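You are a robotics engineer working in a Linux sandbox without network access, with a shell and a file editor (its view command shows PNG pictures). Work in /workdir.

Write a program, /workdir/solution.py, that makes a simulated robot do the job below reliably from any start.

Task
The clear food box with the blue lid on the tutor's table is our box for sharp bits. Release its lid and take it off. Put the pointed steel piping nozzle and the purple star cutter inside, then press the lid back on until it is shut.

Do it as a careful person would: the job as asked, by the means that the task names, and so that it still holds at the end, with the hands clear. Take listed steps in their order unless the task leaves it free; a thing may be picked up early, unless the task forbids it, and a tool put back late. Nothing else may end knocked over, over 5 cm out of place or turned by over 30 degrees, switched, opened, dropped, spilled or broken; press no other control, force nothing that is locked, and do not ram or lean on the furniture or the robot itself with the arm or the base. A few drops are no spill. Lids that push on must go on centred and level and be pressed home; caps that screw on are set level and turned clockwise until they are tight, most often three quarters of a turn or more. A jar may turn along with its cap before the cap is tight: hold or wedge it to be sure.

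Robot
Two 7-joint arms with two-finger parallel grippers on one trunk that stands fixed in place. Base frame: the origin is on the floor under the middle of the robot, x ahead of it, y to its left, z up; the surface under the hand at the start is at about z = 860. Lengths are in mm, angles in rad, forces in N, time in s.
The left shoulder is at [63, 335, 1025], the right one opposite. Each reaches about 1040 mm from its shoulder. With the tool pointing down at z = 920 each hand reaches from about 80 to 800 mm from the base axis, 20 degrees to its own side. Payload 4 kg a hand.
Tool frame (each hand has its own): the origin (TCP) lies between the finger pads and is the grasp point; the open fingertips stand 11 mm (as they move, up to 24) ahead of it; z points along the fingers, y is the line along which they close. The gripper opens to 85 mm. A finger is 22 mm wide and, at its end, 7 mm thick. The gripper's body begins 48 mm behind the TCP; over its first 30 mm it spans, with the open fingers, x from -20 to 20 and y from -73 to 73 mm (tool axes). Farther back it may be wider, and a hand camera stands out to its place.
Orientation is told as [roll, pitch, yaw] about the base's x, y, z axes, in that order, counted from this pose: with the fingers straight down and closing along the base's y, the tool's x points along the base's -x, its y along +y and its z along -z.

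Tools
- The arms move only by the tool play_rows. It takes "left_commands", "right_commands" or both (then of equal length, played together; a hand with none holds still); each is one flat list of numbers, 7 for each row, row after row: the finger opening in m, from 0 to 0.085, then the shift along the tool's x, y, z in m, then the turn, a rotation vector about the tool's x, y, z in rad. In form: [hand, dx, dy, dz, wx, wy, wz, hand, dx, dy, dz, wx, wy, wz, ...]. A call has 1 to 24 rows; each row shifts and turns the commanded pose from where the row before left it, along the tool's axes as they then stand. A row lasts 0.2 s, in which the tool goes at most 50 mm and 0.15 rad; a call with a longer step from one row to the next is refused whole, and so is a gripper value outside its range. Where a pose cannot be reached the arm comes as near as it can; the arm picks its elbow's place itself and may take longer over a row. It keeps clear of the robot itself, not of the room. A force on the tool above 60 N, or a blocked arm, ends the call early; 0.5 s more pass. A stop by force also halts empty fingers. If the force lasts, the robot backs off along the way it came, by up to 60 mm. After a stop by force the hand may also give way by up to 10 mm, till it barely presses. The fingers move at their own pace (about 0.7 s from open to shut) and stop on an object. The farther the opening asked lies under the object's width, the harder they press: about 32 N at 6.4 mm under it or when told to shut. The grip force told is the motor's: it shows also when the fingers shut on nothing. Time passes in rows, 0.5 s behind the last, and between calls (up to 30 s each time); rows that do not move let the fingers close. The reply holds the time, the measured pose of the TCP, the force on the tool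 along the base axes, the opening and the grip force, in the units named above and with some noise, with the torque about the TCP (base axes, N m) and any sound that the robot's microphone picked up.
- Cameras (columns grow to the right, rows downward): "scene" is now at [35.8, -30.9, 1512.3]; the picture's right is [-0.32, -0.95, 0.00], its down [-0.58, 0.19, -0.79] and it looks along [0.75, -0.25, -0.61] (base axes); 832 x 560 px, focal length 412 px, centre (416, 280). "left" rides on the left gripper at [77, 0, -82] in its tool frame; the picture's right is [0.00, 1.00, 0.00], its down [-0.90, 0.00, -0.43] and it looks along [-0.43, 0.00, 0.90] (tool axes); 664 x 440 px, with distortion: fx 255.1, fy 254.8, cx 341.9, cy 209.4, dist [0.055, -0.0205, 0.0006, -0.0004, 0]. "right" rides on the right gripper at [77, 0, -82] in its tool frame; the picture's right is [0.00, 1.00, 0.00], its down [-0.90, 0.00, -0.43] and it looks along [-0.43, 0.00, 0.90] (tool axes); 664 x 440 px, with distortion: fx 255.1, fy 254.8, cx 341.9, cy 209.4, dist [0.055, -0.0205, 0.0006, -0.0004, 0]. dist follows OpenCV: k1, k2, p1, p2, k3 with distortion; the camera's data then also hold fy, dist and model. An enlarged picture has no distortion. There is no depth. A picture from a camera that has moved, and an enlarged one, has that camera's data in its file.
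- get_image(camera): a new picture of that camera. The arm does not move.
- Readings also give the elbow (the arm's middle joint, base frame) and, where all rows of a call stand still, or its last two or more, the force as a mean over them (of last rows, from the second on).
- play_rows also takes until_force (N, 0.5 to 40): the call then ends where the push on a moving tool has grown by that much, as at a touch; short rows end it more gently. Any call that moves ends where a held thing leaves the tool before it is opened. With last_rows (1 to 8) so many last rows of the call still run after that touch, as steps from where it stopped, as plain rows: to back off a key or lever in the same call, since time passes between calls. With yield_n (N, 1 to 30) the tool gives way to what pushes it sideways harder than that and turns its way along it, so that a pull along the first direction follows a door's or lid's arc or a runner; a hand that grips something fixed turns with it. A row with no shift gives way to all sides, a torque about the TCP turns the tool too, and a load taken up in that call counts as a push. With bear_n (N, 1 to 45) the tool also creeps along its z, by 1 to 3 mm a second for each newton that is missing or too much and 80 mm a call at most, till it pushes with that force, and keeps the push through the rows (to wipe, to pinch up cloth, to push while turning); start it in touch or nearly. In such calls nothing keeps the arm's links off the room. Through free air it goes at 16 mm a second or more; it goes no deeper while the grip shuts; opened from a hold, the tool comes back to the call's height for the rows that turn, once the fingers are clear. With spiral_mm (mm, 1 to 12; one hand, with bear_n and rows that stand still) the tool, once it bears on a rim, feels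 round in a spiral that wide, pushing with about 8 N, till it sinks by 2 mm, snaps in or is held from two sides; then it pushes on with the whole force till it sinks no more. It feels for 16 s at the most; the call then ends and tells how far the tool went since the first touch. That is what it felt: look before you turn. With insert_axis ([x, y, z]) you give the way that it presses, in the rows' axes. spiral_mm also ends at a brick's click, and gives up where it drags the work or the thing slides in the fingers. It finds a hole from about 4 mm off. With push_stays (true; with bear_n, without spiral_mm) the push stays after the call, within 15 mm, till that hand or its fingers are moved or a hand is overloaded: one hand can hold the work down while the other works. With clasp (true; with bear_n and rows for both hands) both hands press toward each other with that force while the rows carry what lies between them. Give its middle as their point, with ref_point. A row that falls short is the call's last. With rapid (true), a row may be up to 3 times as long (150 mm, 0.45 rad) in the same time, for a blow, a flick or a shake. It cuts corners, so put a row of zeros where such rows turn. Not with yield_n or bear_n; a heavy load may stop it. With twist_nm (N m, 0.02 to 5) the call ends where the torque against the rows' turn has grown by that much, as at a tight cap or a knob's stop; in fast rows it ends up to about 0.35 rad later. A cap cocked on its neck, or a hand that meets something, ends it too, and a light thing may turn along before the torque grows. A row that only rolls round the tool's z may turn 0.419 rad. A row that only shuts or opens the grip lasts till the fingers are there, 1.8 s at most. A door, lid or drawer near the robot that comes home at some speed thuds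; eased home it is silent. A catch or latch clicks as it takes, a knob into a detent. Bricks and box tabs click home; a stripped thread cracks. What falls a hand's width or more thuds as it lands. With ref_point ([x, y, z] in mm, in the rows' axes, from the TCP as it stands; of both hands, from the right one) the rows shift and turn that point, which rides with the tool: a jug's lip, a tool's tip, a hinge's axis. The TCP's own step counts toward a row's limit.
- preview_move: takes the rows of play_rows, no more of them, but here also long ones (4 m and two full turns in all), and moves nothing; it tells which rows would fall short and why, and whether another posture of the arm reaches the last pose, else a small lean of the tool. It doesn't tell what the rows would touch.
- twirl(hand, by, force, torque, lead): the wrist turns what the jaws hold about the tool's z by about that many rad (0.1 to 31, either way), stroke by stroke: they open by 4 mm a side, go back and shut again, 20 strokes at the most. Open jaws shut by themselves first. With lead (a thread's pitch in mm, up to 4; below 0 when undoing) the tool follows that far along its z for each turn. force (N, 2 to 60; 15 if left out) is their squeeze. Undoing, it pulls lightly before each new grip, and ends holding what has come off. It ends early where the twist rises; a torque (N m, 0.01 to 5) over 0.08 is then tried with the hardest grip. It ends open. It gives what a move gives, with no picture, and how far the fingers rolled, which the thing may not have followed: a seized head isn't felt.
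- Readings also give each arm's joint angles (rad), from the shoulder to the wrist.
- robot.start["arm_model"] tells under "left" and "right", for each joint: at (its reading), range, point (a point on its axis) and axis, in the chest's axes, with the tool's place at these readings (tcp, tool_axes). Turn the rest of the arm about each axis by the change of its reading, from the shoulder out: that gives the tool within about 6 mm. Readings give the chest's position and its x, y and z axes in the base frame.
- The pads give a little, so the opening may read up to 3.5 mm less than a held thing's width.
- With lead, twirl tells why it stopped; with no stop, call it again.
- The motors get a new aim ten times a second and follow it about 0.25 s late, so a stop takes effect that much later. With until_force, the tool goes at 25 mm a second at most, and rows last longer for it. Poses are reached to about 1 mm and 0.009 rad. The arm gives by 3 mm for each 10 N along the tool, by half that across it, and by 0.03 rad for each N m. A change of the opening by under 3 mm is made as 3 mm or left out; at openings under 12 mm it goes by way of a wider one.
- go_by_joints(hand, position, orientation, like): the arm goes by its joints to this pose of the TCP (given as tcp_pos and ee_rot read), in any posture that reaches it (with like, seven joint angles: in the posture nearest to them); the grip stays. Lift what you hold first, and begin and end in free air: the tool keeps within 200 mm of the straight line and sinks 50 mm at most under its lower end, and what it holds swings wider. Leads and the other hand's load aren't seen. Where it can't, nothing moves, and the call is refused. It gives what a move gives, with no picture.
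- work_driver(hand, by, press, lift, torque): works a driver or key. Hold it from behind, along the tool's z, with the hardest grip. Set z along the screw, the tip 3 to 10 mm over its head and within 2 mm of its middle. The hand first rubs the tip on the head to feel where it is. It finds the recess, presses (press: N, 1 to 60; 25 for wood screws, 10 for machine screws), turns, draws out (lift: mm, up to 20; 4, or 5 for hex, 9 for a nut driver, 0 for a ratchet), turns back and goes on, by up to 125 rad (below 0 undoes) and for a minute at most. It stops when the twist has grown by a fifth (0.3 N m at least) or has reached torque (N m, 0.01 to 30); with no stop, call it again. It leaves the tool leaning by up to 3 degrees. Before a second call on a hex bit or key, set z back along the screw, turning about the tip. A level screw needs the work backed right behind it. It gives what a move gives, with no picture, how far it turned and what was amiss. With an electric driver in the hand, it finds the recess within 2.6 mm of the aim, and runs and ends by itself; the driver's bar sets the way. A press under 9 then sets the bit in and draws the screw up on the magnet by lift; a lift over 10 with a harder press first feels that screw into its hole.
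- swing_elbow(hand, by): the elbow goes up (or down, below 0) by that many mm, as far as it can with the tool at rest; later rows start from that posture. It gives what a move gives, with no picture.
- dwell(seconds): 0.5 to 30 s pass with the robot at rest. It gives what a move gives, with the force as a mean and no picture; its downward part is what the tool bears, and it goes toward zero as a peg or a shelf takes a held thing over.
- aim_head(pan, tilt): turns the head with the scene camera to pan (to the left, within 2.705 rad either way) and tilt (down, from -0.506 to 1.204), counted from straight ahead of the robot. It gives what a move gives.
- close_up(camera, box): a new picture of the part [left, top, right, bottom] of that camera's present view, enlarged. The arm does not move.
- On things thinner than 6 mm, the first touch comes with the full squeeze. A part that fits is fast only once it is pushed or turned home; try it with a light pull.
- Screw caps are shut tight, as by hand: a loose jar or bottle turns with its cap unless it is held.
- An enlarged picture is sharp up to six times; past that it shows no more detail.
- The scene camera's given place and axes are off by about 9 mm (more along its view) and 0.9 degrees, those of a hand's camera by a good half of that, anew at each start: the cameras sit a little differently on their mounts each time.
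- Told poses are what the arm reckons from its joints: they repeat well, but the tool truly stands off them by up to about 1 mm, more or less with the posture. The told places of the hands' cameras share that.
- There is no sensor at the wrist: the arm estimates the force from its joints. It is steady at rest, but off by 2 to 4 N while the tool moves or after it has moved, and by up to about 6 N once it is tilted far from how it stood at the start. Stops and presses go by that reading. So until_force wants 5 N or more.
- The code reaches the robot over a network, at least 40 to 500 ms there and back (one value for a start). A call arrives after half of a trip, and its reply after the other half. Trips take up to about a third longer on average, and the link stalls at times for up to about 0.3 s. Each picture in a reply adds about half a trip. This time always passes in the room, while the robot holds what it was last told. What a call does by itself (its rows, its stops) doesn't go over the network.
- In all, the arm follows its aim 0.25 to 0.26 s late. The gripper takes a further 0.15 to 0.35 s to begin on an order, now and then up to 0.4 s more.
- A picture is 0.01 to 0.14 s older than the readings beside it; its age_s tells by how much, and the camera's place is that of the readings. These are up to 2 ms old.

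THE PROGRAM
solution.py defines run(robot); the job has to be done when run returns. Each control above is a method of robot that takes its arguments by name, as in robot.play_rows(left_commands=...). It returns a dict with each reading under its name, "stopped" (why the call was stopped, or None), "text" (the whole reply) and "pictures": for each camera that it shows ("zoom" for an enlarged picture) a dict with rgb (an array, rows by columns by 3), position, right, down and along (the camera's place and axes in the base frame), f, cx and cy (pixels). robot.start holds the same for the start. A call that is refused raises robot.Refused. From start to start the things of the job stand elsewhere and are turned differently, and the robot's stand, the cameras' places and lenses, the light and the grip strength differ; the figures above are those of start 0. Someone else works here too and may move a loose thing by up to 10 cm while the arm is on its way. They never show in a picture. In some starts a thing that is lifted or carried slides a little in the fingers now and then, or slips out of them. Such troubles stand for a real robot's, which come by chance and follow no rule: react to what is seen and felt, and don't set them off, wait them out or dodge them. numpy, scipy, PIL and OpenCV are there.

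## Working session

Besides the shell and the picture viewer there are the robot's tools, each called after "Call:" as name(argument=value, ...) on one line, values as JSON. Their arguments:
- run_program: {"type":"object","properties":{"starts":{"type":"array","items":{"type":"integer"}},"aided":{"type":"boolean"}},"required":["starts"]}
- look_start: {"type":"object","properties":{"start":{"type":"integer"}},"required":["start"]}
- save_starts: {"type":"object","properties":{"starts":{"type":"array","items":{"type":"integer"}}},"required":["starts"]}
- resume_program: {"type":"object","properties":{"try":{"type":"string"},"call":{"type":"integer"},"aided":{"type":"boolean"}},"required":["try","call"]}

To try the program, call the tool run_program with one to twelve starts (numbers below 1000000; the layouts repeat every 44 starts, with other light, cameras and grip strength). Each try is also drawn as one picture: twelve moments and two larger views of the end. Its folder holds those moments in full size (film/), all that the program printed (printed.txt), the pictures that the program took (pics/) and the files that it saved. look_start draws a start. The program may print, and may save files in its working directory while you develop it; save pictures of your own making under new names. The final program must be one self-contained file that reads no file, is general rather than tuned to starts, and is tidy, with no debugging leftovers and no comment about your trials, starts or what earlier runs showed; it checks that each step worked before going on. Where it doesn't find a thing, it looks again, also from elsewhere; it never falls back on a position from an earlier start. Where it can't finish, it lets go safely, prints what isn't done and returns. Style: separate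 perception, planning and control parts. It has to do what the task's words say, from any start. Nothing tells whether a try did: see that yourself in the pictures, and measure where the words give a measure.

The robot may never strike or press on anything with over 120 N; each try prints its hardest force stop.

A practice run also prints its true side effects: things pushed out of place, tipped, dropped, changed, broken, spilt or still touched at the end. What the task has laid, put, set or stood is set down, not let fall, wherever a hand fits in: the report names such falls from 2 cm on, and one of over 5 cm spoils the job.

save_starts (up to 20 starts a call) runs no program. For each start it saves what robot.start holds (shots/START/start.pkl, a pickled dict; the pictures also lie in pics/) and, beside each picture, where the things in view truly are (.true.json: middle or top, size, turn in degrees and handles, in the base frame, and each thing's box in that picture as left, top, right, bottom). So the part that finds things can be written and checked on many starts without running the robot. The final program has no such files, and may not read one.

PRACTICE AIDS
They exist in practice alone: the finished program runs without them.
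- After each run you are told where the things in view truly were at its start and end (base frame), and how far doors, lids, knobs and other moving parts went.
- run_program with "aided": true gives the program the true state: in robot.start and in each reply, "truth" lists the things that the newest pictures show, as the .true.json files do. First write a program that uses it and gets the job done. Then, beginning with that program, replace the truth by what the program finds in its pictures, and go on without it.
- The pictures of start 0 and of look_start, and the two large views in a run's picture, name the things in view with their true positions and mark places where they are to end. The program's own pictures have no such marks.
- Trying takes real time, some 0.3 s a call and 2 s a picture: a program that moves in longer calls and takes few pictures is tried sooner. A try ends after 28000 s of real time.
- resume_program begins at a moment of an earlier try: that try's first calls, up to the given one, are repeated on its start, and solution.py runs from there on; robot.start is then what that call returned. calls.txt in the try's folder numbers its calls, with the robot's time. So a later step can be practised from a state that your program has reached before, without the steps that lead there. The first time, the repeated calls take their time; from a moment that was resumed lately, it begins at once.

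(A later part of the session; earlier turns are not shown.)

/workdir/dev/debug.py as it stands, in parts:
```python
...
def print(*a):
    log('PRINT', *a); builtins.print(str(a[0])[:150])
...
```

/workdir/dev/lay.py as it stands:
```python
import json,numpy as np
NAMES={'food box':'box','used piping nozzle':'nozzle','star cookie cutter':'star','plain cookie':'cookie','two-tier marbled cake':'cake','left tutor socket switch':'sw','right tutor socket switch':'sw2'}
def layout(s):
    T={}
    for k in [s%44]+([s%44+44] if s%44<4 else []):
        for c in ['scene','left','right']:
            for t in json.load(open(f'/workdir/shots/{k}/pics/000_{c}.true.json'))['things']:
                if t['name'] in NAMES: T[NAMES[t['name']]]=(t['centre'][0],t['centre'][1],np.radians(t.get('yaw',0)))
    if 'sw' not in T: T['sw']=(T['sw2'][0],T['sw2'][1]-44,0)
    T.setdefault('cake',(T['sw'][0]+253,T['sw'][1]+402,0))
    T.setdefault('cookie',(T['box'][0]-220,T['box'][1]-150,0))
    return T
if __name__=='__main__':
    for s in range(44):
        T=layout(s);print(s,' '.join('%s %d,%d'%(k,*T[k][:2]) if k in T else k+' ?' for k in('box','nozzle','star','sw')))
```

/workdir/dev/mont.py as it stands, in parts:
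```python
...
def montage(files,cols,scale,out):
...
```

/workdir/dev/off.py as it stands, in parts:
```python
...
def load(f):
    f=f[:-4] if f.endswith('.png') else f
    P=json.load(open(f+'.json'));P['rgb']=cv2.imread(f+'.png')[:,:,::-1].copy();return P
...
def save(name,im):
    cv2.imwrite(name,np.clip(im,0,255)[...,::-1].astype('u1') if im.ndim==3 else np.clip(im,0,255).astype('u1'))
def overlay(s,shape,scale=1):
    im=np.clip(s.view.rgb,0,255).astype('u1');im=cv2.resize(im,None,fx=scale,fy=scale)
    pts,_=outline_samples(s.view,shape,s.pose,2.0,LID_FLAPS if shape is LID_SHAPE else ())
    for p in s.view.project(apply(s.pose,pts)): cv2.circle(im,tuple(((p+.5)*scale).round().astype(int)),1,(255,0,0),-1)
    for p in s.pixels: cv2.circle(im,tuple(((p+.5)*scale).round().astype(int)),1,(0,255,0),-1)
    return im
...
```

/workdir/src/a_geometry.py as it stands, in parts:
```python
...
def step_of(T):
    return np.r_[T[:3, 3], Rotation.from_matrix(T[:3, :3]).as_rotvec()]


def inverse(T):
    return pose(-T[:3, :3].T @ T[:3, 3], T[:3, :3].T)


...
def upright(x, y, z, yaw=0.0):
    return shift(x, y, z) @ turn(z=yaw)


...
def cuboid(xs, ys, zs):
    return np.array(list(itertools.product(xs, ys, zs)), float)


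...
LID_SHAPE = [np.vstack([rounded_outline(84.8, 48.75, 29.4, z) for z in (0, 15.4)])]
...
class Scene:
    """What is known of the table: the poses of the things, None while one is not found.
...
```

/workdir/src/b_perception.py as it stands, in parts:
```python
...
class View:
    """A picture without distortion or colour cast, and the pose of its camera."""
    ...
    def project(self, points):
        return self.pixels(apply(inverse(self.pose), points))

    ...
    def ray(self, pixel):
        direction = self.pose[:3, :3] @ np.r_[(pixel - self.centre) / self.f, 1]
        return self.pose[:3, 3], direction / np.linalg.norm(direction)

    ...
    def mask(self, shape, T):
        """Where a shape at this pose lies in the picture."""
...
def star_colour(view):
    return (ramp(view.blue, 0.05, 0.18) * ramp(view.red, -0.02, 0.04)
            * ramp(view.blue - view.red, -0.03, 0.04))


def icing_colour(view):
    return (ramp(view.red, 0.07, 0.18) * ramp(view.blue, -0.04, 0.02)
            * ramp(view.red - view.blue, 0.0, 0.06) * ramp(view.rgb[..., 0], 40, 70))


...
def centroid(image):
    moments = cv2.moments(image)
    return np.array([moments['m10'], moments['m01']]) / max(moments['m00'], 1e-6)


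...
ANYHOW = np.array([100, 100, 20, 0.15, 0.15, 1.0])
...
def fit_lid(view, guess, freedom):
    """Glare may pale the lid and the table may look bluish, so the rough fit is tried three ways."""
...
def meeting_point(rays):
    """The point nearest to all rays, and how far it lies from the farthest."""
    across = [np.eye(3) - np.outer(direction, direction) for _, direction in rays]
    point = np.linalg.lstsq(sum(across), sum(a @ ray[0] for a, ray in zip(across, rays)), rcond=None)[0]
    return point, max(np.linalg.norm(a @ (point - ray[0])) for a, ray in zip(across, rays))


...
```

```bash
cd /workdir; cat > dev/pics_of.py <<'EOF'
"""pics_of(run, kind): (meta, wide picture file, [zoom files after it])"""
import glob,json,pickle,numpy as np
def pics_of(run,kind=None):
    fs=sorted(glob.glob(run+'/pics/*.json'),key=lambda f:int(f.split('/')[-1].split('_')[0])); fs=[f for f in fs if '.true' not in f]
    J=[json.load(open(f)) for f in fs]; k=0
    for m in pickle.load(open(run+'/meta.pkl','rb')):
        for i in range(k,len(fs)):
            if m['camera'] in fs[i].split('/')[-1] and np.abs(np.array(J[i]['position'])-m['told'][:3,3]).max()<0.02 and np.abs(np.array(J[i]['along'])-m['told'][:3,2]).max()<1e-3:
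                k=i;break
        else: continue
        z=[]
        for f in fs[k+1:]:
            if 'zoom' not in f: break
            z.append(f[:-5]+'.png')
        if kind in (None,m['kind']): yield m,fs[k][:-5]+'.png',z
EOF
python - <<'EOF'
import sys; sys.path.insert(0,'dev')
from pics_of import *; from mont import montage
fs=[]
for r in ['031_start11','031_start10','031_start12','031_start5','031_start7','031_start9']:
    L=[z[0] for m,f,z in pics_of('runs/'+r,'icing') if m['camera']!='scene' and z]
    fs+=L[:2]
print(fs); montage(fs,4,0.5,'/tmp/m.png')
EOF
```

```text
['runs/031_start11/pics/135_zoom.png', 'runs/031_start11/pics/139_zoom.png', 'runs/031_start10/pics/109_zoom.png', 'runs/031_start10/pics/112_zoom.png', 'runs/031_start12/pics/109_zoom.png', 'runs/031_start12/pics/112_zoom.png', 'runs/031_start5/pics/112_zoom.png', 'runs/031_start5/pics/115_zoom.png', 'runs/031_start7/pics/112_zoom.png', 'runs/031_start7/pics/115_zoom.png', 'runs/031_start9/pics/114_zoom.png', 'runs/031_start9/pics/118_zoom.png']
```

View /tmp/m.png

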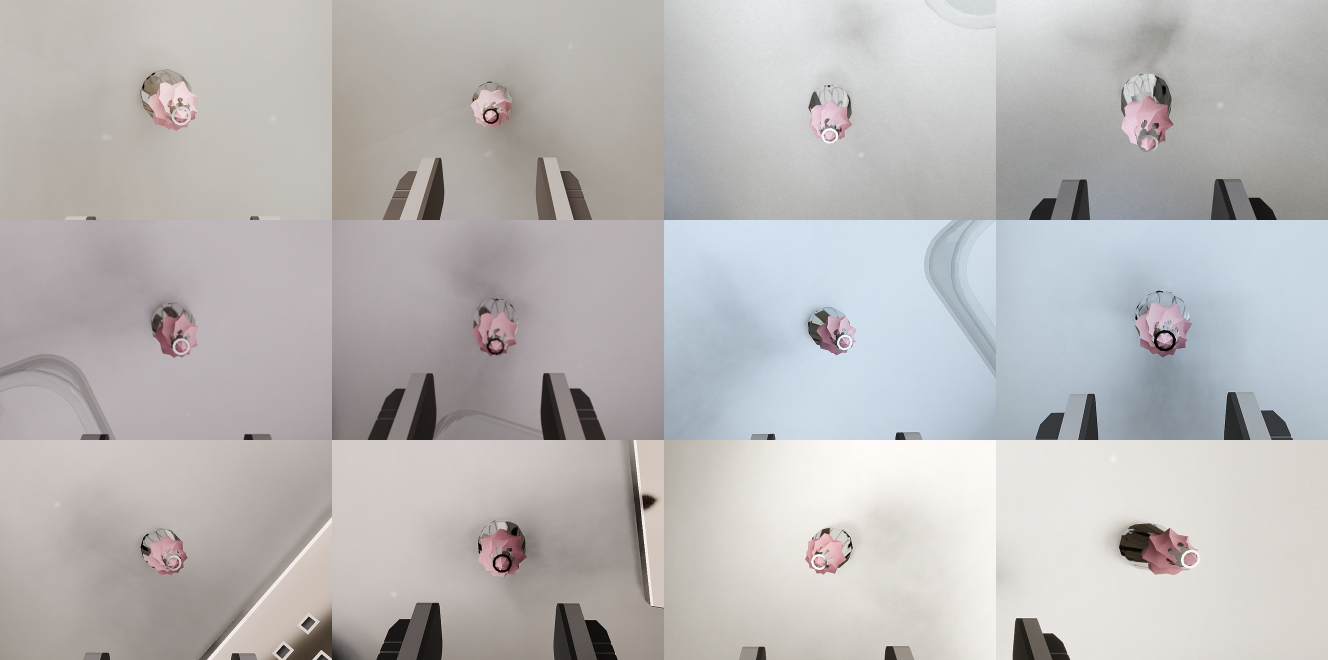

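```bash
cd /workdir; cat > /tmp/t2.py <<'EOF'
from off import *
from pics_of import *
ims=[]
for r in ['031_start11','031_start10','031_start12','031_start5','031_start7','031_start9']:
    rays={'c':[], 'h':[], 'e':[]}
    for m,f,z in pics_of('runs/'+r,'icing'):
        if m['camera']=='scene' or not z: continue
        sc=Scene(**m['scene']); v=View(m['camera'],load(z[0]),m['mount'],sc.table)
        tr=np.array(m['truth']['nozzle'][0])
        if tr[2]>883: continue
        pink=icing_colour(v)*v.mask([cuboid([-18,18],[-18,18],[8,36])],upright(*tr[:2],860))
        c=centroid(pink)
        hull=cv2.convexHull(cv2.findNonZero((cv2.GaussianBlur(pink,(0,0),1.5)>0.5).astype('u1')))
        h=centroid(hull.astype(np.float32))
        out=[]
        for k,p in (('c',c),('h',h)):
            o,d=v.ray(p); rays[k].append((o,d))
            # height at which the ray is nearest to the true axis
            t=((tr[:2]-o[:2])@d[:2])/(d[:2]@d[:2]); P=o+t*d
            out.append('%s z%.1f miss%.1f'%(k,P[2]-860,np.linalg.norm(P[:2]-tr[:2])))
        print(r,f[-12:],'angle %.0f'%np.degrees(np.arccos(-d[2])),out)
        if len(rays['c'])<=2:
            im=np.clip(v.rgb,0,255).astype('u1');cv2.polylines(im,[hull],True,(0,255,0),1)
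            x,y=h.astype(int);a=np.pad(im,((100,100),(100,100),(0,0)))[y:y+200,x:x+200];b=np.pad(np.dstack([pink*255]*3),((100,100),(100,100),(0,0)))[y:y+200,x:x+200]
            ims.append(np.vstack([a,b]))
    for k in 'ch': p,miss=meeting_point(rays[k][:2]);print('   ',k,p-[*tr[:2],860],'%.1f'%miss,'baseline %.0f'%np.degrees(np.arccos(rays[k][0][1]@rays[k][1][1])))
save('/tmp/m.png',np.hstack(ims[:6]))
EOF
PYTHONPATH=dev python /tmp/t2.py
```

```text
Traceback (most recent call last):
  File "/tmp/t2.py", line 1, in <module>
    from off import *
  File "/workdir/dev/off.py", line 3, in <module>
    for _f in sorted(glob.glob('/workdir/src/[a-z]_*.py')): exec(compile(open(_f).read(),_f,'exec'))
                                                            ~~~~^^^^^^^^^^^^^^^^^^^^^^^^^^^^^^^^^^^^
  File "/workdir/src/a_geometry.py", line 11, in <module>
    import cv2
ModuleNotFoundError: No module named 'cv2'
```

View /tmp/m.png

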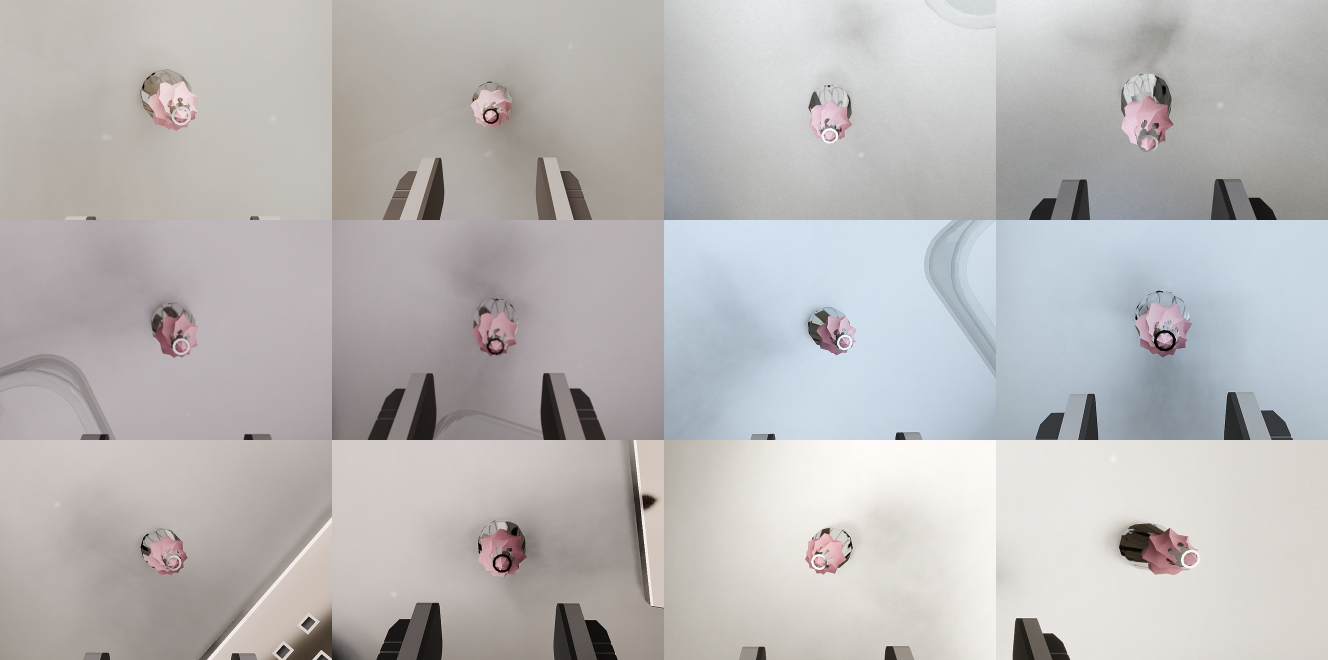

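```bash
cd /workdir; cat > py <<'EOF'
#!/bin/bash
PYTHONPATH=/workdir/dev:$PYTHONPATH exec python "$@"
EOF
chmod +x py; ./py /tmp/t2.py
```

```text
031_start11 134_left.png angle 17 ['c z31.7 miss4.6', 'h z30.2 miss1.9']
031_start11 138_left.png angle 13 ['c z37.9 miss3.6', 'h z34.6 miss2.9']
031_start11 143_left.png angle 18 ['c z21.8 miss4.5', 'h z23.1 miss3.9']
031_start11 161_left.png angle 23 ['c z29.2 miss5.6', 'h z30.7 miss4.6']
031_start11 165_left.png angle 19 ['c z21.1 miss3.8', 'h z22.5 miss3.3']
031_start11 170_left.png angle 37 ['c z24.2 miss4.9', 'h z25.8 miss4.4']
031_start11 174_left.png angle 18 ['c z35.1 miss3.9', 'h z32.1 miss1.4']
031_start11 193_left.png angle 23 ['c z29.2 miss5.7', 'h z30.7 miss4.7']
031_start11 197_left.png angle 19 ['c z20.7 miss3.9', 'h z22.3 miss3.4']
031_start11 215_left.png angle 23 ['c z29.4 miss5.7', 'h z30.9 miss4.6']
031_start11 232_left.png angle 23 ['c z29.2 miss5.5', 'h z30.8 miss4.5']
031_start11 236_left.png angle 18 ['c z20.7 miss4.1', 'h z22.3 miss3.6']
031_start11 253_left.png angle 23 ['c z29.4 miss5.5', 'h z30.9 miss4.4']
031_start11 257_left.png angle 18 ['c z19.9 miss3.9', 'h z21.7 miss3.4']
031_start11 261_left.png angle 19 ['c z39.1 miss2.8', 'h z37.7 miss1.8']
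031_start11 278_left.png angle 23 ['c z29.3 miss5.7', 'h z30.8 miss4.7']
031_start11 282_left.png angle 19 ['c z20.7 miss4.0', 'h z22.3 miss3.5']
031_start11 286_left.png angle 19 ['c z38.4 miss2.6', 'h z36.7 miss1.5']
031_start11 301_left.png angle 23 ['c z29.3 miss5.6', 'h z30.9 miss4.5']
031_start11 306_left.png angle 19 ['c z21.0 miss3.8', 'h z22.7 miss3.3']
031_start11 322_left.png angle 23 ['c z29.8 miss5.5', 'h z31.3 miss4.4']
031_start11 340_left.png angle 23 ['c z29.1 miss5.6', 'h z30.6 miss4.5']
031_start11 345_left.png angle 19 ['c z21.3 miss4.2', 'h z22.9 miss3.6']
031_start11 361_left.png angle 23 ['c z28.8 miss5.5', 'h z30.5 miss4.5']
031_start11 365_left.png angle 19 ['c z20.4 miss3.9', 'h z22.4 miss3.3']
031_start11 382_left.png angle 23 ['c z28.9 miss5.6', 'h z30.5 miss4.6']
031_start11 386_left.png angle 19 ['c z20.1 miss4.2', 'h z21.7 miss3.6']
031_start11 403_left.png angle 23 ['c z29.2 miss5.7', 'h z30.6 miss4.6']
031_start11 407_left.png angle 19 ['c z21.0 miss4.2', 'h z22.6 miss3.6']
031_start11 412_left.png angle 37 ['c z24.5 miss4.8', 'h z26.2 miss4.1']
031_start11 416_left.png angle 18 ['c z35.1 miss4.2', 'h z32.3 miss1.7']
    c [-6.33  0.29 16.8 ] 0.2 baseline 20
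    h [-3.65 -0.4  21.85] 0.4 baseline 20
031_start10 108_left.png angle 23 ['c z26.7 miss0.5', 'h z27.9 miss0.4']
031_start10 111_left.png angle 29 ['c z25.3 miss1.4', 'h z27.0 miss0.9']
    c [-62.41  86.2   24.03] 0.2 baseline 21
    h [-62.17  87.13  24.36] 0.1 baseline 21
031_start12 08_right.png angle 17 ['c z17.8 miss0.4', 'h z20.9 miss1.0']
031_start12 11_right.png angle 19 ['c z19.2 miss0.9', 'h z20.3 miss0.5']
    c [89.41 13.1  21.46] 0.0 baseline 20
    h [89.96 12.94 23.98] 0.0 baseline 20
031_start5 11_right.png angle 18 ['c z18.9 miss2.1', 'h z21.7 miss1.5']
031_start5 14_right.png angle 13 ['c z28.3 miss1.1', 'h z29.2 miss1.0']
    c [-99.98 119.74  21.26] 0.3 baseline 22
    h [-99.45 119.73  24.07] 0.2 baseline 22
031_start7 111_left.png angle 16 ['c z19.7 miss0.5', 'h z20.8 miss0.4']
031_start7 114_left.png angle 14 ['c z22.2 miss1.3', 'h z24.0 miss1.2']
    c [-275.92  187.06   22.52] 0.4 baseline 20
    h [-275.94  187.04   23.91] 0.2 baseline 21
031_start9 13_right.png angle 15 ['c z22.6 miss1.9', 'h z24.6 miss1.7']
031_start9 16_right.png angle 30 ['c z22.9 miss0.5', 'h z24.3 miss0.8']
031_start9 21_right.png angle 16 ['c z22.9 miss1.9', 'h z24.9 miss1.7']
031_start9 25_right.png angle 13 ['c z17.0 miss0.4', 'h z18.1 miss0.3']
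    c [-184.96  113.48  135.76] 15.1 baseline 45
    h [-185.02  113.52  136.52] 15.2 baseline 45
```

View /tmp/m.png

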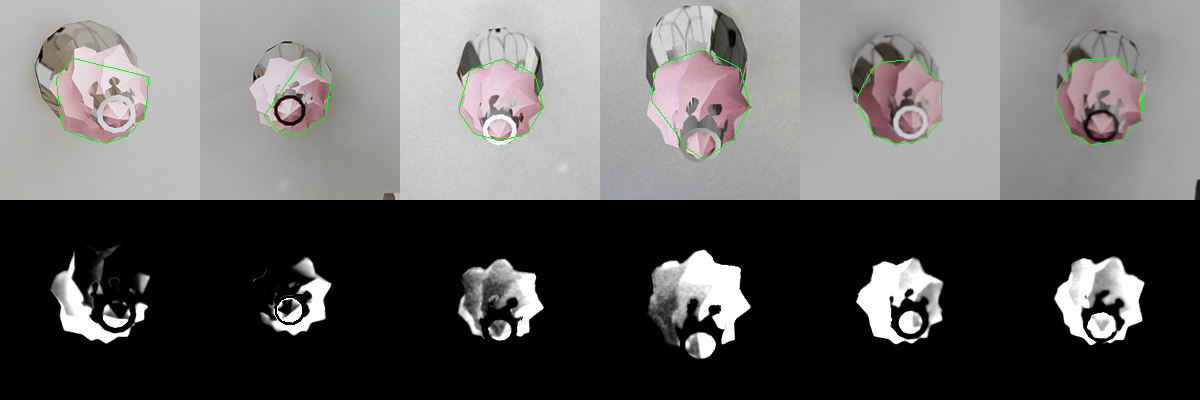

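```bash
cd /workdir; grep 'mount\|= *lid' runs/031_start11/log.txt | cut -c1-190 | head -12; grep -h 'mount' runs/03[01]*/log.txt | cut -c1-170
```

```text
  18.8  =  lid scene (679.2 80.8 911.0 y90.0 t0.0)  truth ([680.0, 91.0, 919.0], 90.0, 0, 9)
  40.9  =  mount [ 2.4 -5.4 -2.3 -1.5 -0.4  1.2] (678.9 91.4 911.0 y90.2 t0.0) misfit 0.46 [1.0, 1.0, 1.0, 1.0] ([680.0, 91.0, 919.0], 90.0, 0, 41)
  66.3  =  mount [ 0.9  1.3 -5.6 -4.   5.7 -0.7] (680.2 90.2 911.0 y90.1 t0.0) misfit 0.45 [1.0, 1.0, 0.99, 0.81] ([680.0, 91.0, 919.0], 90.0, 0, 66)
  72.1  =  mount [-32.5  32.3 -13.6  36.4  30.1  -0.9] (680.2 90.1 911.0 y90.3 t0.0) misfit 1.31 [0.88] ([680.0, 91.0, 919.0], 90.0, 0, 66)
  74.3  =  lid scene (679.5 90.4 911.0 y90.3 t0.0)  truth ([680.0, 91.0, 919.0], 90.0, 0, 66)
 108.2  =  lid right (679.9 90.1 911.0 y90.0 t0.0)  truth ([680.0, 91.0, 919.0], 90.0, 0, 108)
 110.6  =  lid right (680.0 90.0 911.0 y90.0 t0.0)  truth ([680.0, 91.0, 919.0], 90.0, 0, 111)
 127.4  =  lid left (680.7 93.3 911.0 y90.7 t0.0)  truth ([681.0, 92.0, 919.0], 90.0, 0, 127)
 182.7  =  lid scene (631.9 -132.5 870.0 y-68.8 t0.0)  truth ([633.0, -124.0, 878.0], 111.0, 0, 176)
 223.4  =  lid scene (631.9 -132.4 870.0 y-68.8 t0.0)  truth ([633.0, -124.0, 878.0], 111.0, 0, 218)
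 273.5  =  lid scene (632.0 -132.5 870.0 y-68.8 t0.0)  truth ([633.0, -124.0, 878.0], 111.0, 0, 262)
 307.7  =  lid scene (631.3 -132.6 870.0 y-67.8 t0.0)  truth ([633.0, -124.0, 878.0], 111.0, 0, 302)
  40.3  =  mount [ 2.1  5.9  1.8  4.2  1.5 -9.1] (631.3 -152.0 911.0 y90.2 t0.0) misfit 0.49 [1.0, 1.0, 0.88, 1.0] ([630.0, -152.0, 919.0], 90.0, 0, 40)
  64.6  =  mount [ 2.8 -6.4 -4.9 -1.7  0.7  1.4] (629.2 -151.1 911.0 y89.7 t0.0) misfit 0.30 [1.0, 1.0, 1.0, 1.0] ([630.0, -152.0, 919.0], 90.0, 0, 65)
  68.0  =  mount [ 23.4  43.6  -5.   48.9 -27.4 -20.8] (629.3 -151.1 911.0 y89.5 t0.0) misfit 1.48 [0.89] ([630.0, -152.0, 919.0], 90.0, 0, 65)
  41.1  =  mount [ 0.1 -5.2  0.2  3.3 -1.4  1.5] (664.2 30.5 911.0 y89.8 t0.0) misfit 0.25 [1.0, 1.0, 1.0, 1.0] ([663.0, 30.0, 919.0], 90.0, 0, 41)
  65.7  =  mount [-2.6 -2.1 -3.9  1.5 -2.9  0.2] (662.1 31.8 911.0 y90.1 t0.0) misfit 0.44 [1.0, 1.0, 1.0, 1.0] ([663.0, 30.0, 919.0], 90.0, 0, 66)
  70.4  =  mount [-2.2  3.2  0.2  6.7  6.8 -7.3] (662.1 31.8 911.0 y90.1 t0.0) misfit 0.35 [1.0] ([663.0, 30.0, 919.0], 90.0, 0, 66)
  38.0  =  mount [-4.6 -7.9 10.4  6.3  2.3  4.1] (628.9 34.3 911.0 y90.2 t0.0) misfit 0.22 [1.0, 1.0, 1.0, 1.0] ([630.0, 33.0, 919.0], 90.0, 0, 38)
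  60.3  =  mount [ -2.2  -2.1  11.1 -13.   -0.8   1.2] (629.5 31.5 911.0 y90.3 t0.0) misfit 0.41 [1.0, 1.0, 0.99, 1.0] ([630.0, 33.0, 919.0], 90.0, 0, 60)
  64.4  =  mount [ -2.4  -2.4  -9.    2.   -9.7 -12.3] (629.6 31.5 911.0 y90.3 t0.0) misfit 0.23 [1.0] ([630.0, 33.0, 919.0], 90.0, 0, 60)
  40.9  =  mount [ 2.4 -5.4 -2.3 -1.5 -0.4  1.2] (678.9 91.4 911.0 y90.2 t0.0) misfit 0.46 [1.0, 1.0, 1.0, 1.0] ([680.0, 91.0, 919.0], 90.0, 0, 41)
  66.3  =  mount [ 0.9  1.3 -5.6 -4.   5.7 -0.7] (680.2 90.2 911.0 y90.1 t0.0) misfit 0.45 [1.0, 1.0, 0.99, 0.81] ([680.0, 91.0, 919.0], 90.0, 0, 66)
  72.1  =  mount [-32.5  32.3 -13.6  36.4  30.1  -0.9] (680.2 90.1 911.0 y90.3 t0.0) misfit 1.31 [0.88] ([680.0, 91.0, 919.0], 90.0, 0, 66)
  44.8  =  mount [-0.2  4.6 -0.8 10.5  3.6 -4.6] (629.8 -172.7 911.0 y90.4 t0.0) misfit 0.51 [1.0, 0.97, 0.99, 0.98] ([630.0, -172.0, 919.0], 90.0, 0, 45)
  71.0  =  mount [ 1.9 -1.3  0.5 -1.3 -0.1  0. ] (631.5 -171.2 911.0 y90.0 t0.0) misfit 0.20 [1.0, 1.0, 1.0, 1.0] ([630.0, -172.0, 919.0], 90.0, 0, 71)
  74.9  =  mount [  1.3  -0.2 -11.    1.1   2.8   1.4] (631.5 -171.2 911.0 y90.0 t0.0) misfit 0.24 [1.0] ([630.0, -172.0, 919.0], 90.0, 0, 71)
  39.4  =  mount [ -2.8   8.1 -11.   -3.1   0.8   3.9] (712.0 -19.7 911.0 y89.7 t0.0) misfit 0.31 [1.0, 1.0, 1.0, 1.0] ([711.0, -20.0, 919.0], 90.0, 0, 39)
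  62.8  =  mount [-3.1 -5.3 -3.9  2.1 -9.2 14.9] (709.7 -19.2 911.0 y89.9 t0.0) misfit 0.40 [1.0, 1.0, 1.0, 1.0] ([711.0, -20.0, 919.0], 90.0, 0, 63)
  66.7  =  mount [-3.6  7.2 -6.6  3.5 -0.6 -4.2] (709.7 -19.2 911.0 y89.9 t0.0) misfit 0.28 [1.0] ([711.0, -20.0, 919.0], 90.0, 0, 63)
  41.1  =  mount [ 0.2 -5.2  0.2  3.  -1.4  1.6] (664.1 30.6 911.0 y89.8 t0.0) misfit 0.22 [1.0, 1.0, 1.0, 1.0] ([663.0, 30.0, 919.0], 90.0, 0, 41)
  66.0  =  mount [-2.5 -2.2 -3.9  1.1 -3.4  1.1] (662.2 31.6 911.0 y90.1 t0.0) misfit 0.27 [1.0, 1.0, 0.99, 1.0] ([663.0, 30.0, 919.0], 90.0, 0, 66)
  70.7  =  mount [-1.3  2.9  0.1  6.3  6.  -7.5] (662.2 31.6 911.0 y90.1 t0.0) misfit 0.35 [1.0] ([663.0, 30.0, 919.0], 90.0, 0, 66)
  42.2  =  mount [-3.3 -0.7 -6.5 -5.9 -3.5 11.5] (665.3 -21.8 911.0 y89.6 t0.0) misfit 0.46 [1.0, 1.0, 0.93, 0.96] ([665.0, -20.0, 919.0], 90.0, 0, 42)
  67.1  =  mount [ -2.9  -1.2 -18.3   0.4 -12.3   7. ] (665.0 -18.6 911.0 y89.8 t0.0) misfit 0.26 [1.0, 1.0, 0.98, 1.0] ([665.0, -20.0, 919.0], 90.0, 0, 67)
  71.8  =  mount [-10.5  15.4 -11.5   1.7   3.3  -6.6] (665.0 -18.6 911.0 y89.9 t0.0) misfit 0.31 [1.0] ([665.0, -20.0, 919.0], 90.0, 0, 67)
```

```bash
cd /workdir; cat > /tmp/t3.py <<'EOF'
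from off import *
from pics_of import *
ims=[]
for r in ['031_start11','030_start3']:
    L=[(m,f,z) for m,f,z in pics_of('runs/'+r,'lid') if m['camera']=='scene']
    m,f,z=L[1]; sc=Scene(**m['scene']); print(f,z)
    f=sorted(glob.glob('runs/'+r+'/pics/*_zoom.png'))
    zs=[x for x in f if abs(json.load(open(x[:-4]+'.json'))['position'][2]-m['told'][2,3])<0.5]
    v=View('scene',load(zs[1]),m['mount'],sc.table)
    s=fit_lid(v,sc.lid,ANYHOW); print(zs[1],s.support,step_of(inverse(sc.lid)@s.pose))
    ims.append(overlay(s,LID_SHAPE))
im=load('runs/031_start11/pics/120_scene')['rgb']
save('/tmp/m.png',np.vstack([np.hstack(ims),np.hstack([im,load('runs/031_start11/pics/124_zoom')['rgb']])]))
EOF
./py /tmp/t3.py
```

```text
runs/031_start11/pics/047_scene.png ['runs/031_start11/pics/048_zoom.png']
runs/031_start11/pics/048_zoom.png 0.8851674641148325 [ -6.32  -8.44 -11.03   0.04  -0.02   0.02]
runs/030_start3/pics/044_scene.png ['runs/030_start3/pics/045_zoom.png']
runs/030_start3/pics/045_zoom.png 0.8820754716981132 [-1.7  -2.24 -4.44  0.05  0.01 -0.04]
```

View /tmp/m.png

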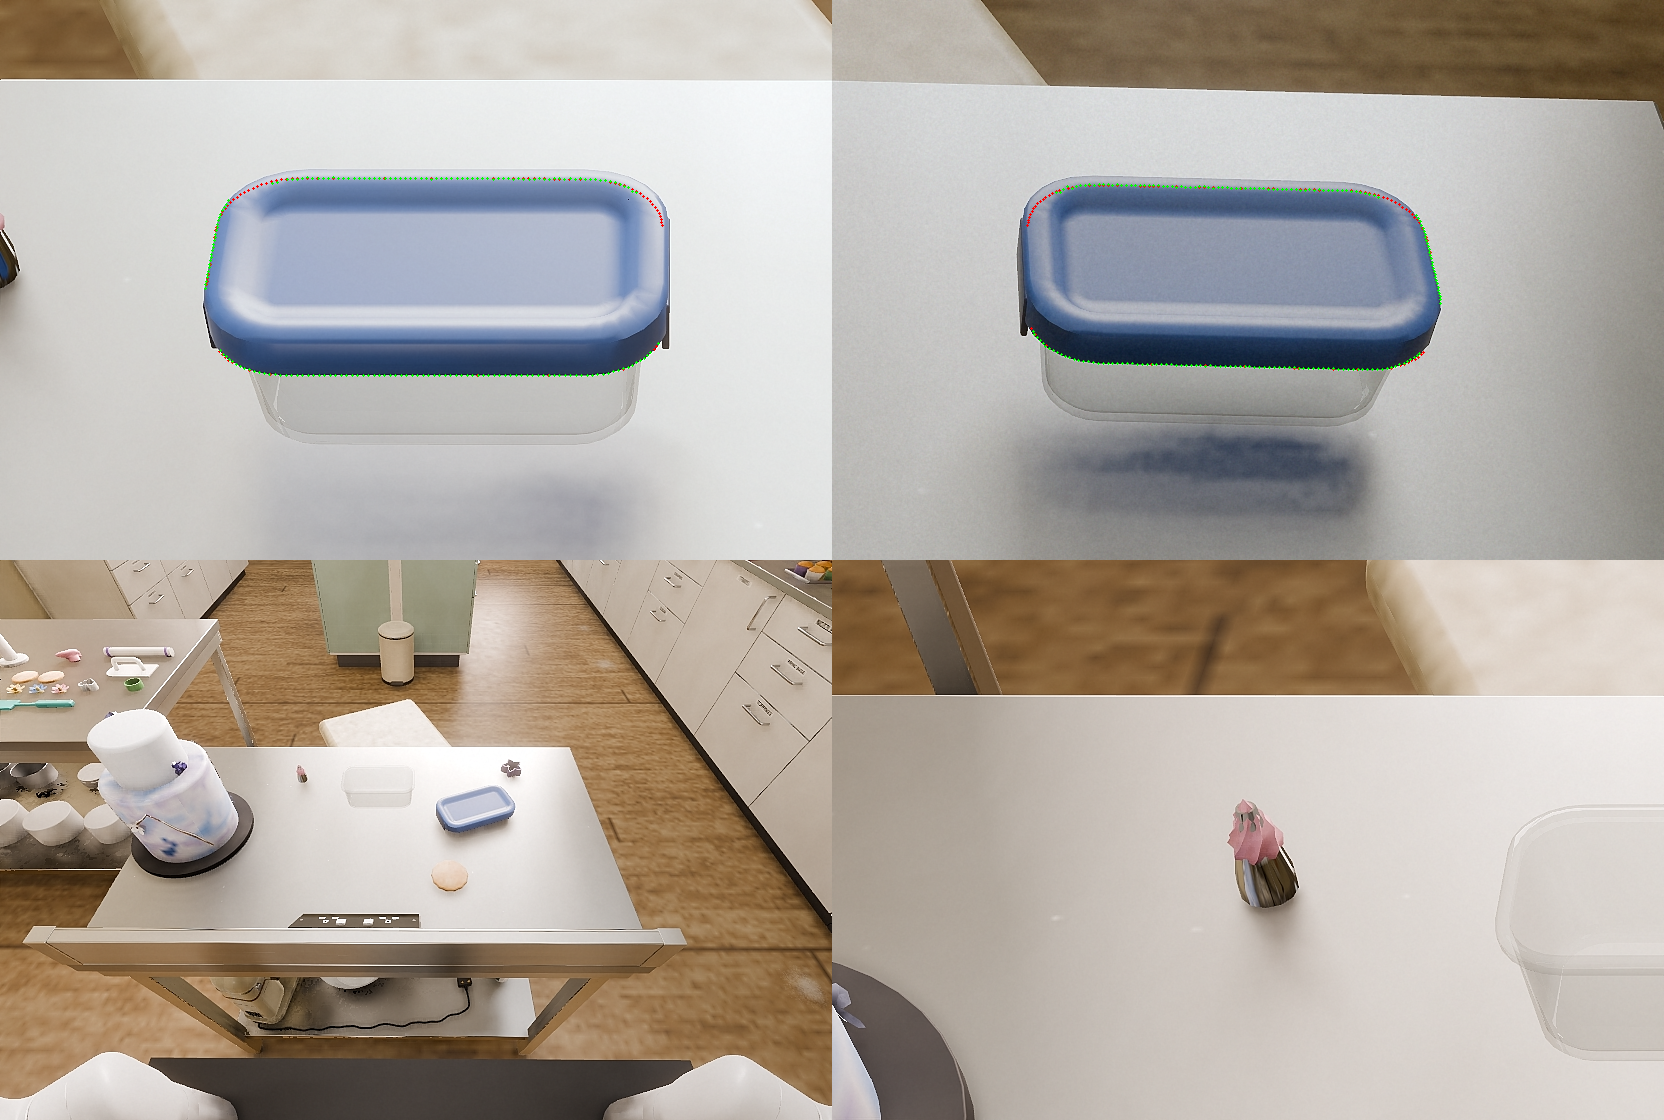

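```bash
cd /workdir; ls shots | tr '\n' ' '; ls shots/$(ls shots | head -1) shots/$(ls shots | head -1)/pics; ls dev; cat > /tmp/t4.py <<'EOF'
from off import *
from pics_of import *
r='031_start11'
for m,f,z in pics_of('runs/'+r,'star'):
    sc=Scene(**m['scene']); v=View(m['camera'],load(f),m['mount'],sc.table)
    p=v.project(np.array(m['truth']['star'][0],float)).round().astype(int)
    print(f,p); sl=np.s_[p[1]-6:p[1]+7:2,p[0]-8:p[0]+9:2]
    print(v.rgb[sl].mean(-1).round());print(v.red[sl]);print(v.blue[sl]);print(star_colour(v)[sl]);break
for m,f,z in pics_of('runs/'+r,'icing'):
    if m['camera']=='scene': continue
    sc=Scene(**m['scene']); v=View(m['camera'],load(z[0]),m['mount'],sc.table)
    p=v.project(np.array(m['truth']['nozzle'][0],float)).round().astype(int)
    sl=np.s_[p[1]-70:p[1]+70:14,p[0]-70:p[0]+70:14]
    print(v.rgb[sl][...,1].round());print(v.red[sl]);print(v.blue[sl]);break
EOF
./py /tmp/t4.py
```

```text
0 1 10 11 12 13 14 15 16 17 18 19 2 20 21 22 23 24 25 26 27 28 29 3 30 31 32 33 34 35 36 37 38 39 4 40 41 42 43 44 45 46 47 5 6 7 8 9 shots/0:
pics
start.pkl

shots/0/pics:
000_left.json
000_left.png
000_left.true.json
000_right.json
000_right.png
000_right.true.json
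000_scene.json
000_scene.png
000_scene.true.json
base.py
debug.py
e1.py
e2.py
lay.py
list.py
meas.py
mont.py
off.py
pics_of.py
plansim.py
sub.py
runs/031_start11/pics/047_scene.png [506 211]
[[255. 255. 189. 226. 114. 217. 122. 129. 130.]
 [255. 255. 161. 141. 125. 232. 107. 118. 105.]
 [254. 255. 161. 146. 128. 251.  92.  80. 157.]
 [253. 255. 126. 138. 125. 119. 250. 100. 120.]
 [251. 249. 244. 248. 221. 131. 119. 128. 125.]
 [249. 247. 240. 227. 220. 127. 118. 127. 120.]
 [249. 247. 240. 231. 219.  82. 192. 185. 178.]]
[[-0.02 -0.02  0.02  0.04  0.06  0.03  0.09  0.1   0.1 ]
 [-0.02 -0.01  0.06  0.08  0.08  0.03  0.1   0.11  0.09]
 [-0.02 -0.01  0.08  0.09  0.1   0.04  0.1   0.08  0.06]
 [-0.02 -0.01  0.04  0.09  0.11  0.08  0.05  0.09  0.12]
 [-0.01 -0.01 -0.    0.02  0.05  0.11  0.13  0.13  0.13]
 [-0.01 -0.01 -0.    0.    0.03  0.11  0.12  0.11  0.09]
 [-0.01 -0.01 -0.01 -0.    0.01  0.05  0.04  0.04  0.03]]
[[ 0.02  0.02  0.03  0.03  0.01 -0.   -0.01 -0.02 -0.02]
 [ 0.02  0.02  0.02  0.02  0.02  0.01 -0.03 -0.03  0.  ]
 [ 0.01  0.02  0.02  0.01  0.01  0.02 -0.01  0.01  0.04]
 [ 0.01  0.01  0.01 -0.    0.01  0.03  0.04  0.04  0.05]
 [ 0.01  0.01  0.01  0.    0.01  0.03  0.04  0.03  0.03]
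 [ 0.01  0.01  0.01  0.    0.    0.02  0.01 -0.01 -0.02]
 [ 0.01  0.01  0.01  0.    0.    0.   -0.   -0.03 -0.02]]
[[0. 0. 0. 0. 0. 0. 0. 0. 0.]
 [0. 0. 0. 0. 0. 0. 0. 0. 0.]
 [0. 0. 0. 0. 0. 0. 0. 0. 0.]
 [0. 0. 0. 0. 0. 0. 0. 0. 0.]
 [0. 0. 0. 0. 0. 0. 0. 0. 0.]
 [0. 0. 0. 0. 0. 0. 0. 0. 0.]
 [0. 0. 0. 0. 0. 0. 0. 0. 0.]]
[[187. 187. 187. 189. 191. 192. 193. 195. 196. 197.]
 [183. 178.  87. 166. 147. 170. 182. 195. 196. 196.]
 [179. 119. 128. 160. 150. 168. 165. 199. 197. 196.]
 [172. 120. 123. 150. 220. 208. 219. 145. 195. 196.]
 [164. 188. 113. 148. 215. 201. 224. 217. 207. 195.]
 [166. 180. 191. 153. 214. 198. 124. 214. 184. 195.]
 [176.  80. 182. 161. 208. 128. 206. 224. 210. 194.]
 [176. 171. 118. 178. 116. 202. 187. 174. 125. 193.]
 [176. 174. 171. 131. 131. 109. 109. 205. 192. 194.]
 [177. 174. 175. 175. 180. 183. 187. 188. 192. 193.]]
[[ 0.    0.01  0.01  0.01  0.01  0.    0.   -0.   -0.   -0.01]
 [ 0.01  0.01  0.03  0.01  0.05  0.01  0.01 -0.   -0.    0.  ]
 [ 0.01  0.06  0.09  0.03  0.04  0.02  0.03  0.01 -0.01 -0.  ]
 [ 0.01  0.09  0.1   0.21  0.06  0.08  0.06  0.06 -0.   -0.01]
 [ 0.02 -0.01  0.14  0.2   0.07  0.1   0.05  0.06  0.06 -0.  ]
 [ 0.02  0.01  0.12  0.24  0.07  0.1   0.15  0.06  0.14 -0.  ]
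 [ 0.01  0.1   0.15  0.21  0.08  0.11  0.03 -0.    0.07 -0.  ]
 [ 0.01  0.01  0.15  0.16  0.33  0.01  0.1   0.18  0.26  0.  ]
 [ 0.01  0.01  0.01  0.29  0.28  0.29  0.16  0.06 -0.   -0.  ]
 [ 0.    0.01  0.01  0.01  0.01  0.05  0.01  0.    0.   -0.  ]]
[[ 0.    0.    0.    0.    0.    0.    0.    0.    0.    0.  ]
 [ 0.   -0.01 -0.02 -0.02 -0.06 -0.02 -0.    0.    0.01  0.  ]
 [-0.   -0.09 -0.12 -0.04 -0.03 -0.02 -0.01 -0.   -0.    0.  ]
 [-0.01 -0.13 -0.13 -0.01  0.03  0.03  0.03  0.   -0.    0.  ]
 [-0.02  0.01 -0.13  0.02  0.03  0.03  0.03  0.03  0.03  0.01]
 [-0.02 -0.02  0.03  0.03  0.03  0.03 -0.08  0.03  0.04  0.  ]
 [-0.01 -0.14  0.02  0.03  0.03 -0.12  0.02  0.02  0.03  0.  ]
 [-0.01 -0.02 -0.1   0.03  0.04  0.02  0.03  0.03  0.03  0.  ]
 [-0.01 -0.02 -0.01  0.06  0.05  0.01  0.03  0.03 -0.    0.  ]
 [-0.02 -0.01 -0.02 -0.01 -0.01  0.   -0.   -0.    0.    0.  ]]
```

```bash
cd /workdir; cat > dev/pics_of.py <<'EOF'
"""pics_of(run, kind): (meta, wide picture file, [zoom files after it])"""
import glob,json,pickle,numpy as np
def pics_of(run,kind=None):
    fs=sorted(glob.glob(run+'/pics/*.json'),key=lambda f:int(f.split('/')[-1].split('_')[0])); fs=[f for f in fs if '.true' not in f]
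    J=[json.load(open(f)) for f in fs]; k=0; last=None; calls=open(run+'/calls.txt').read()
    M=pickle.load(open(run+'/meta.pkl','rb'))
    for m in M:
        if 'file' in m:
            if kind in (None,m['kind']): yield m,run+'/pics/'+m['file'],[run+'/pics/'+z for z in m['zooms']]
            continue
        for i in range(k,len(fs)):
            if m['camera'] in fs[i].split('/')[-1] and np.abs(np.array(J[i]['position'])-m['told'][:3,3]).max()<0.02 and np.abs(np.array(J[i]['along'])-m['told'][:3,2]).max()<1e-3:
                k=i;break
        else: continue
        z=[]
        for f in fs[k+1:]:
            if 'zoom' not in f: break
            z.append(f[:-5]+'.png')
        if kind in (None,m['kind']): yield m,fs[k][:-5]+'.png',z
EOF
head -30 runs/031_start11/calls.txt; cat runs/031_start11/pics/048_zoom.json; ./py -c "
import pickle;s=pickle.load(open('shots/0/start.pkl','rb'));print({k:(v if k!='rgb' else 0) for k,v in s['pictures']['scene'].items()})"
```

```text
1 4.6 s go_by_joints
2 9.1 s go_by_joints
3 17.4 s go_by_joints
4 18.8 s aim_head
5 19.0 s get_image
6 20.1 s get_image
7 20.9 s close_up
8 24.2 s go_by_joints
9 26.9 s go_by_joints
10 27.8 s play_rows
11 28.0 s get_image
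12 28.6 s close_up
13 33.2 s play_rows
14 33.4 s get_image
15 34.0 s close_up
16 35.5 s play_rows
17 35.6 s get_image
18 36.3 s close_up
19 40.9 s play_rows
20 41.1 s get_image
21 44.6 s go_by_joints
22 47.3 s go_by_joints
23 50.0 s go_by_joints
24 52.5 s go_by_joints
25 53.4 s play_rows
26 53.5 s get_image
27 54.2 s close_up
28 58.9 s play_rows
29 59.1 s get_image
30 59.7 s close_up
{"position": [28.8, -0.1, 1491.6], "right": [-0.0015, -1.0, 0.0], "down": [-0.7698, 0.0012, -0.6383], "along": [0.6383, -0.001, -0.7698], "f": 2303.1, "cx": 663.2, "cy": 631.5, "age_s": 0.036}{'position': array([  35.8,  -30.9, 1512.3]), 'right': array([-0.3188, -0.9478,  0.    ]), 'down': array([-0.5751,  0.1934, -0.7949]), 'along': array([ 0.7534, -0.2534, -0.6068]), 'f': 412.1, 'cx': 416.0, 'cy': 280.0, 'age_s': 0.015, 'rgb': 0}
```

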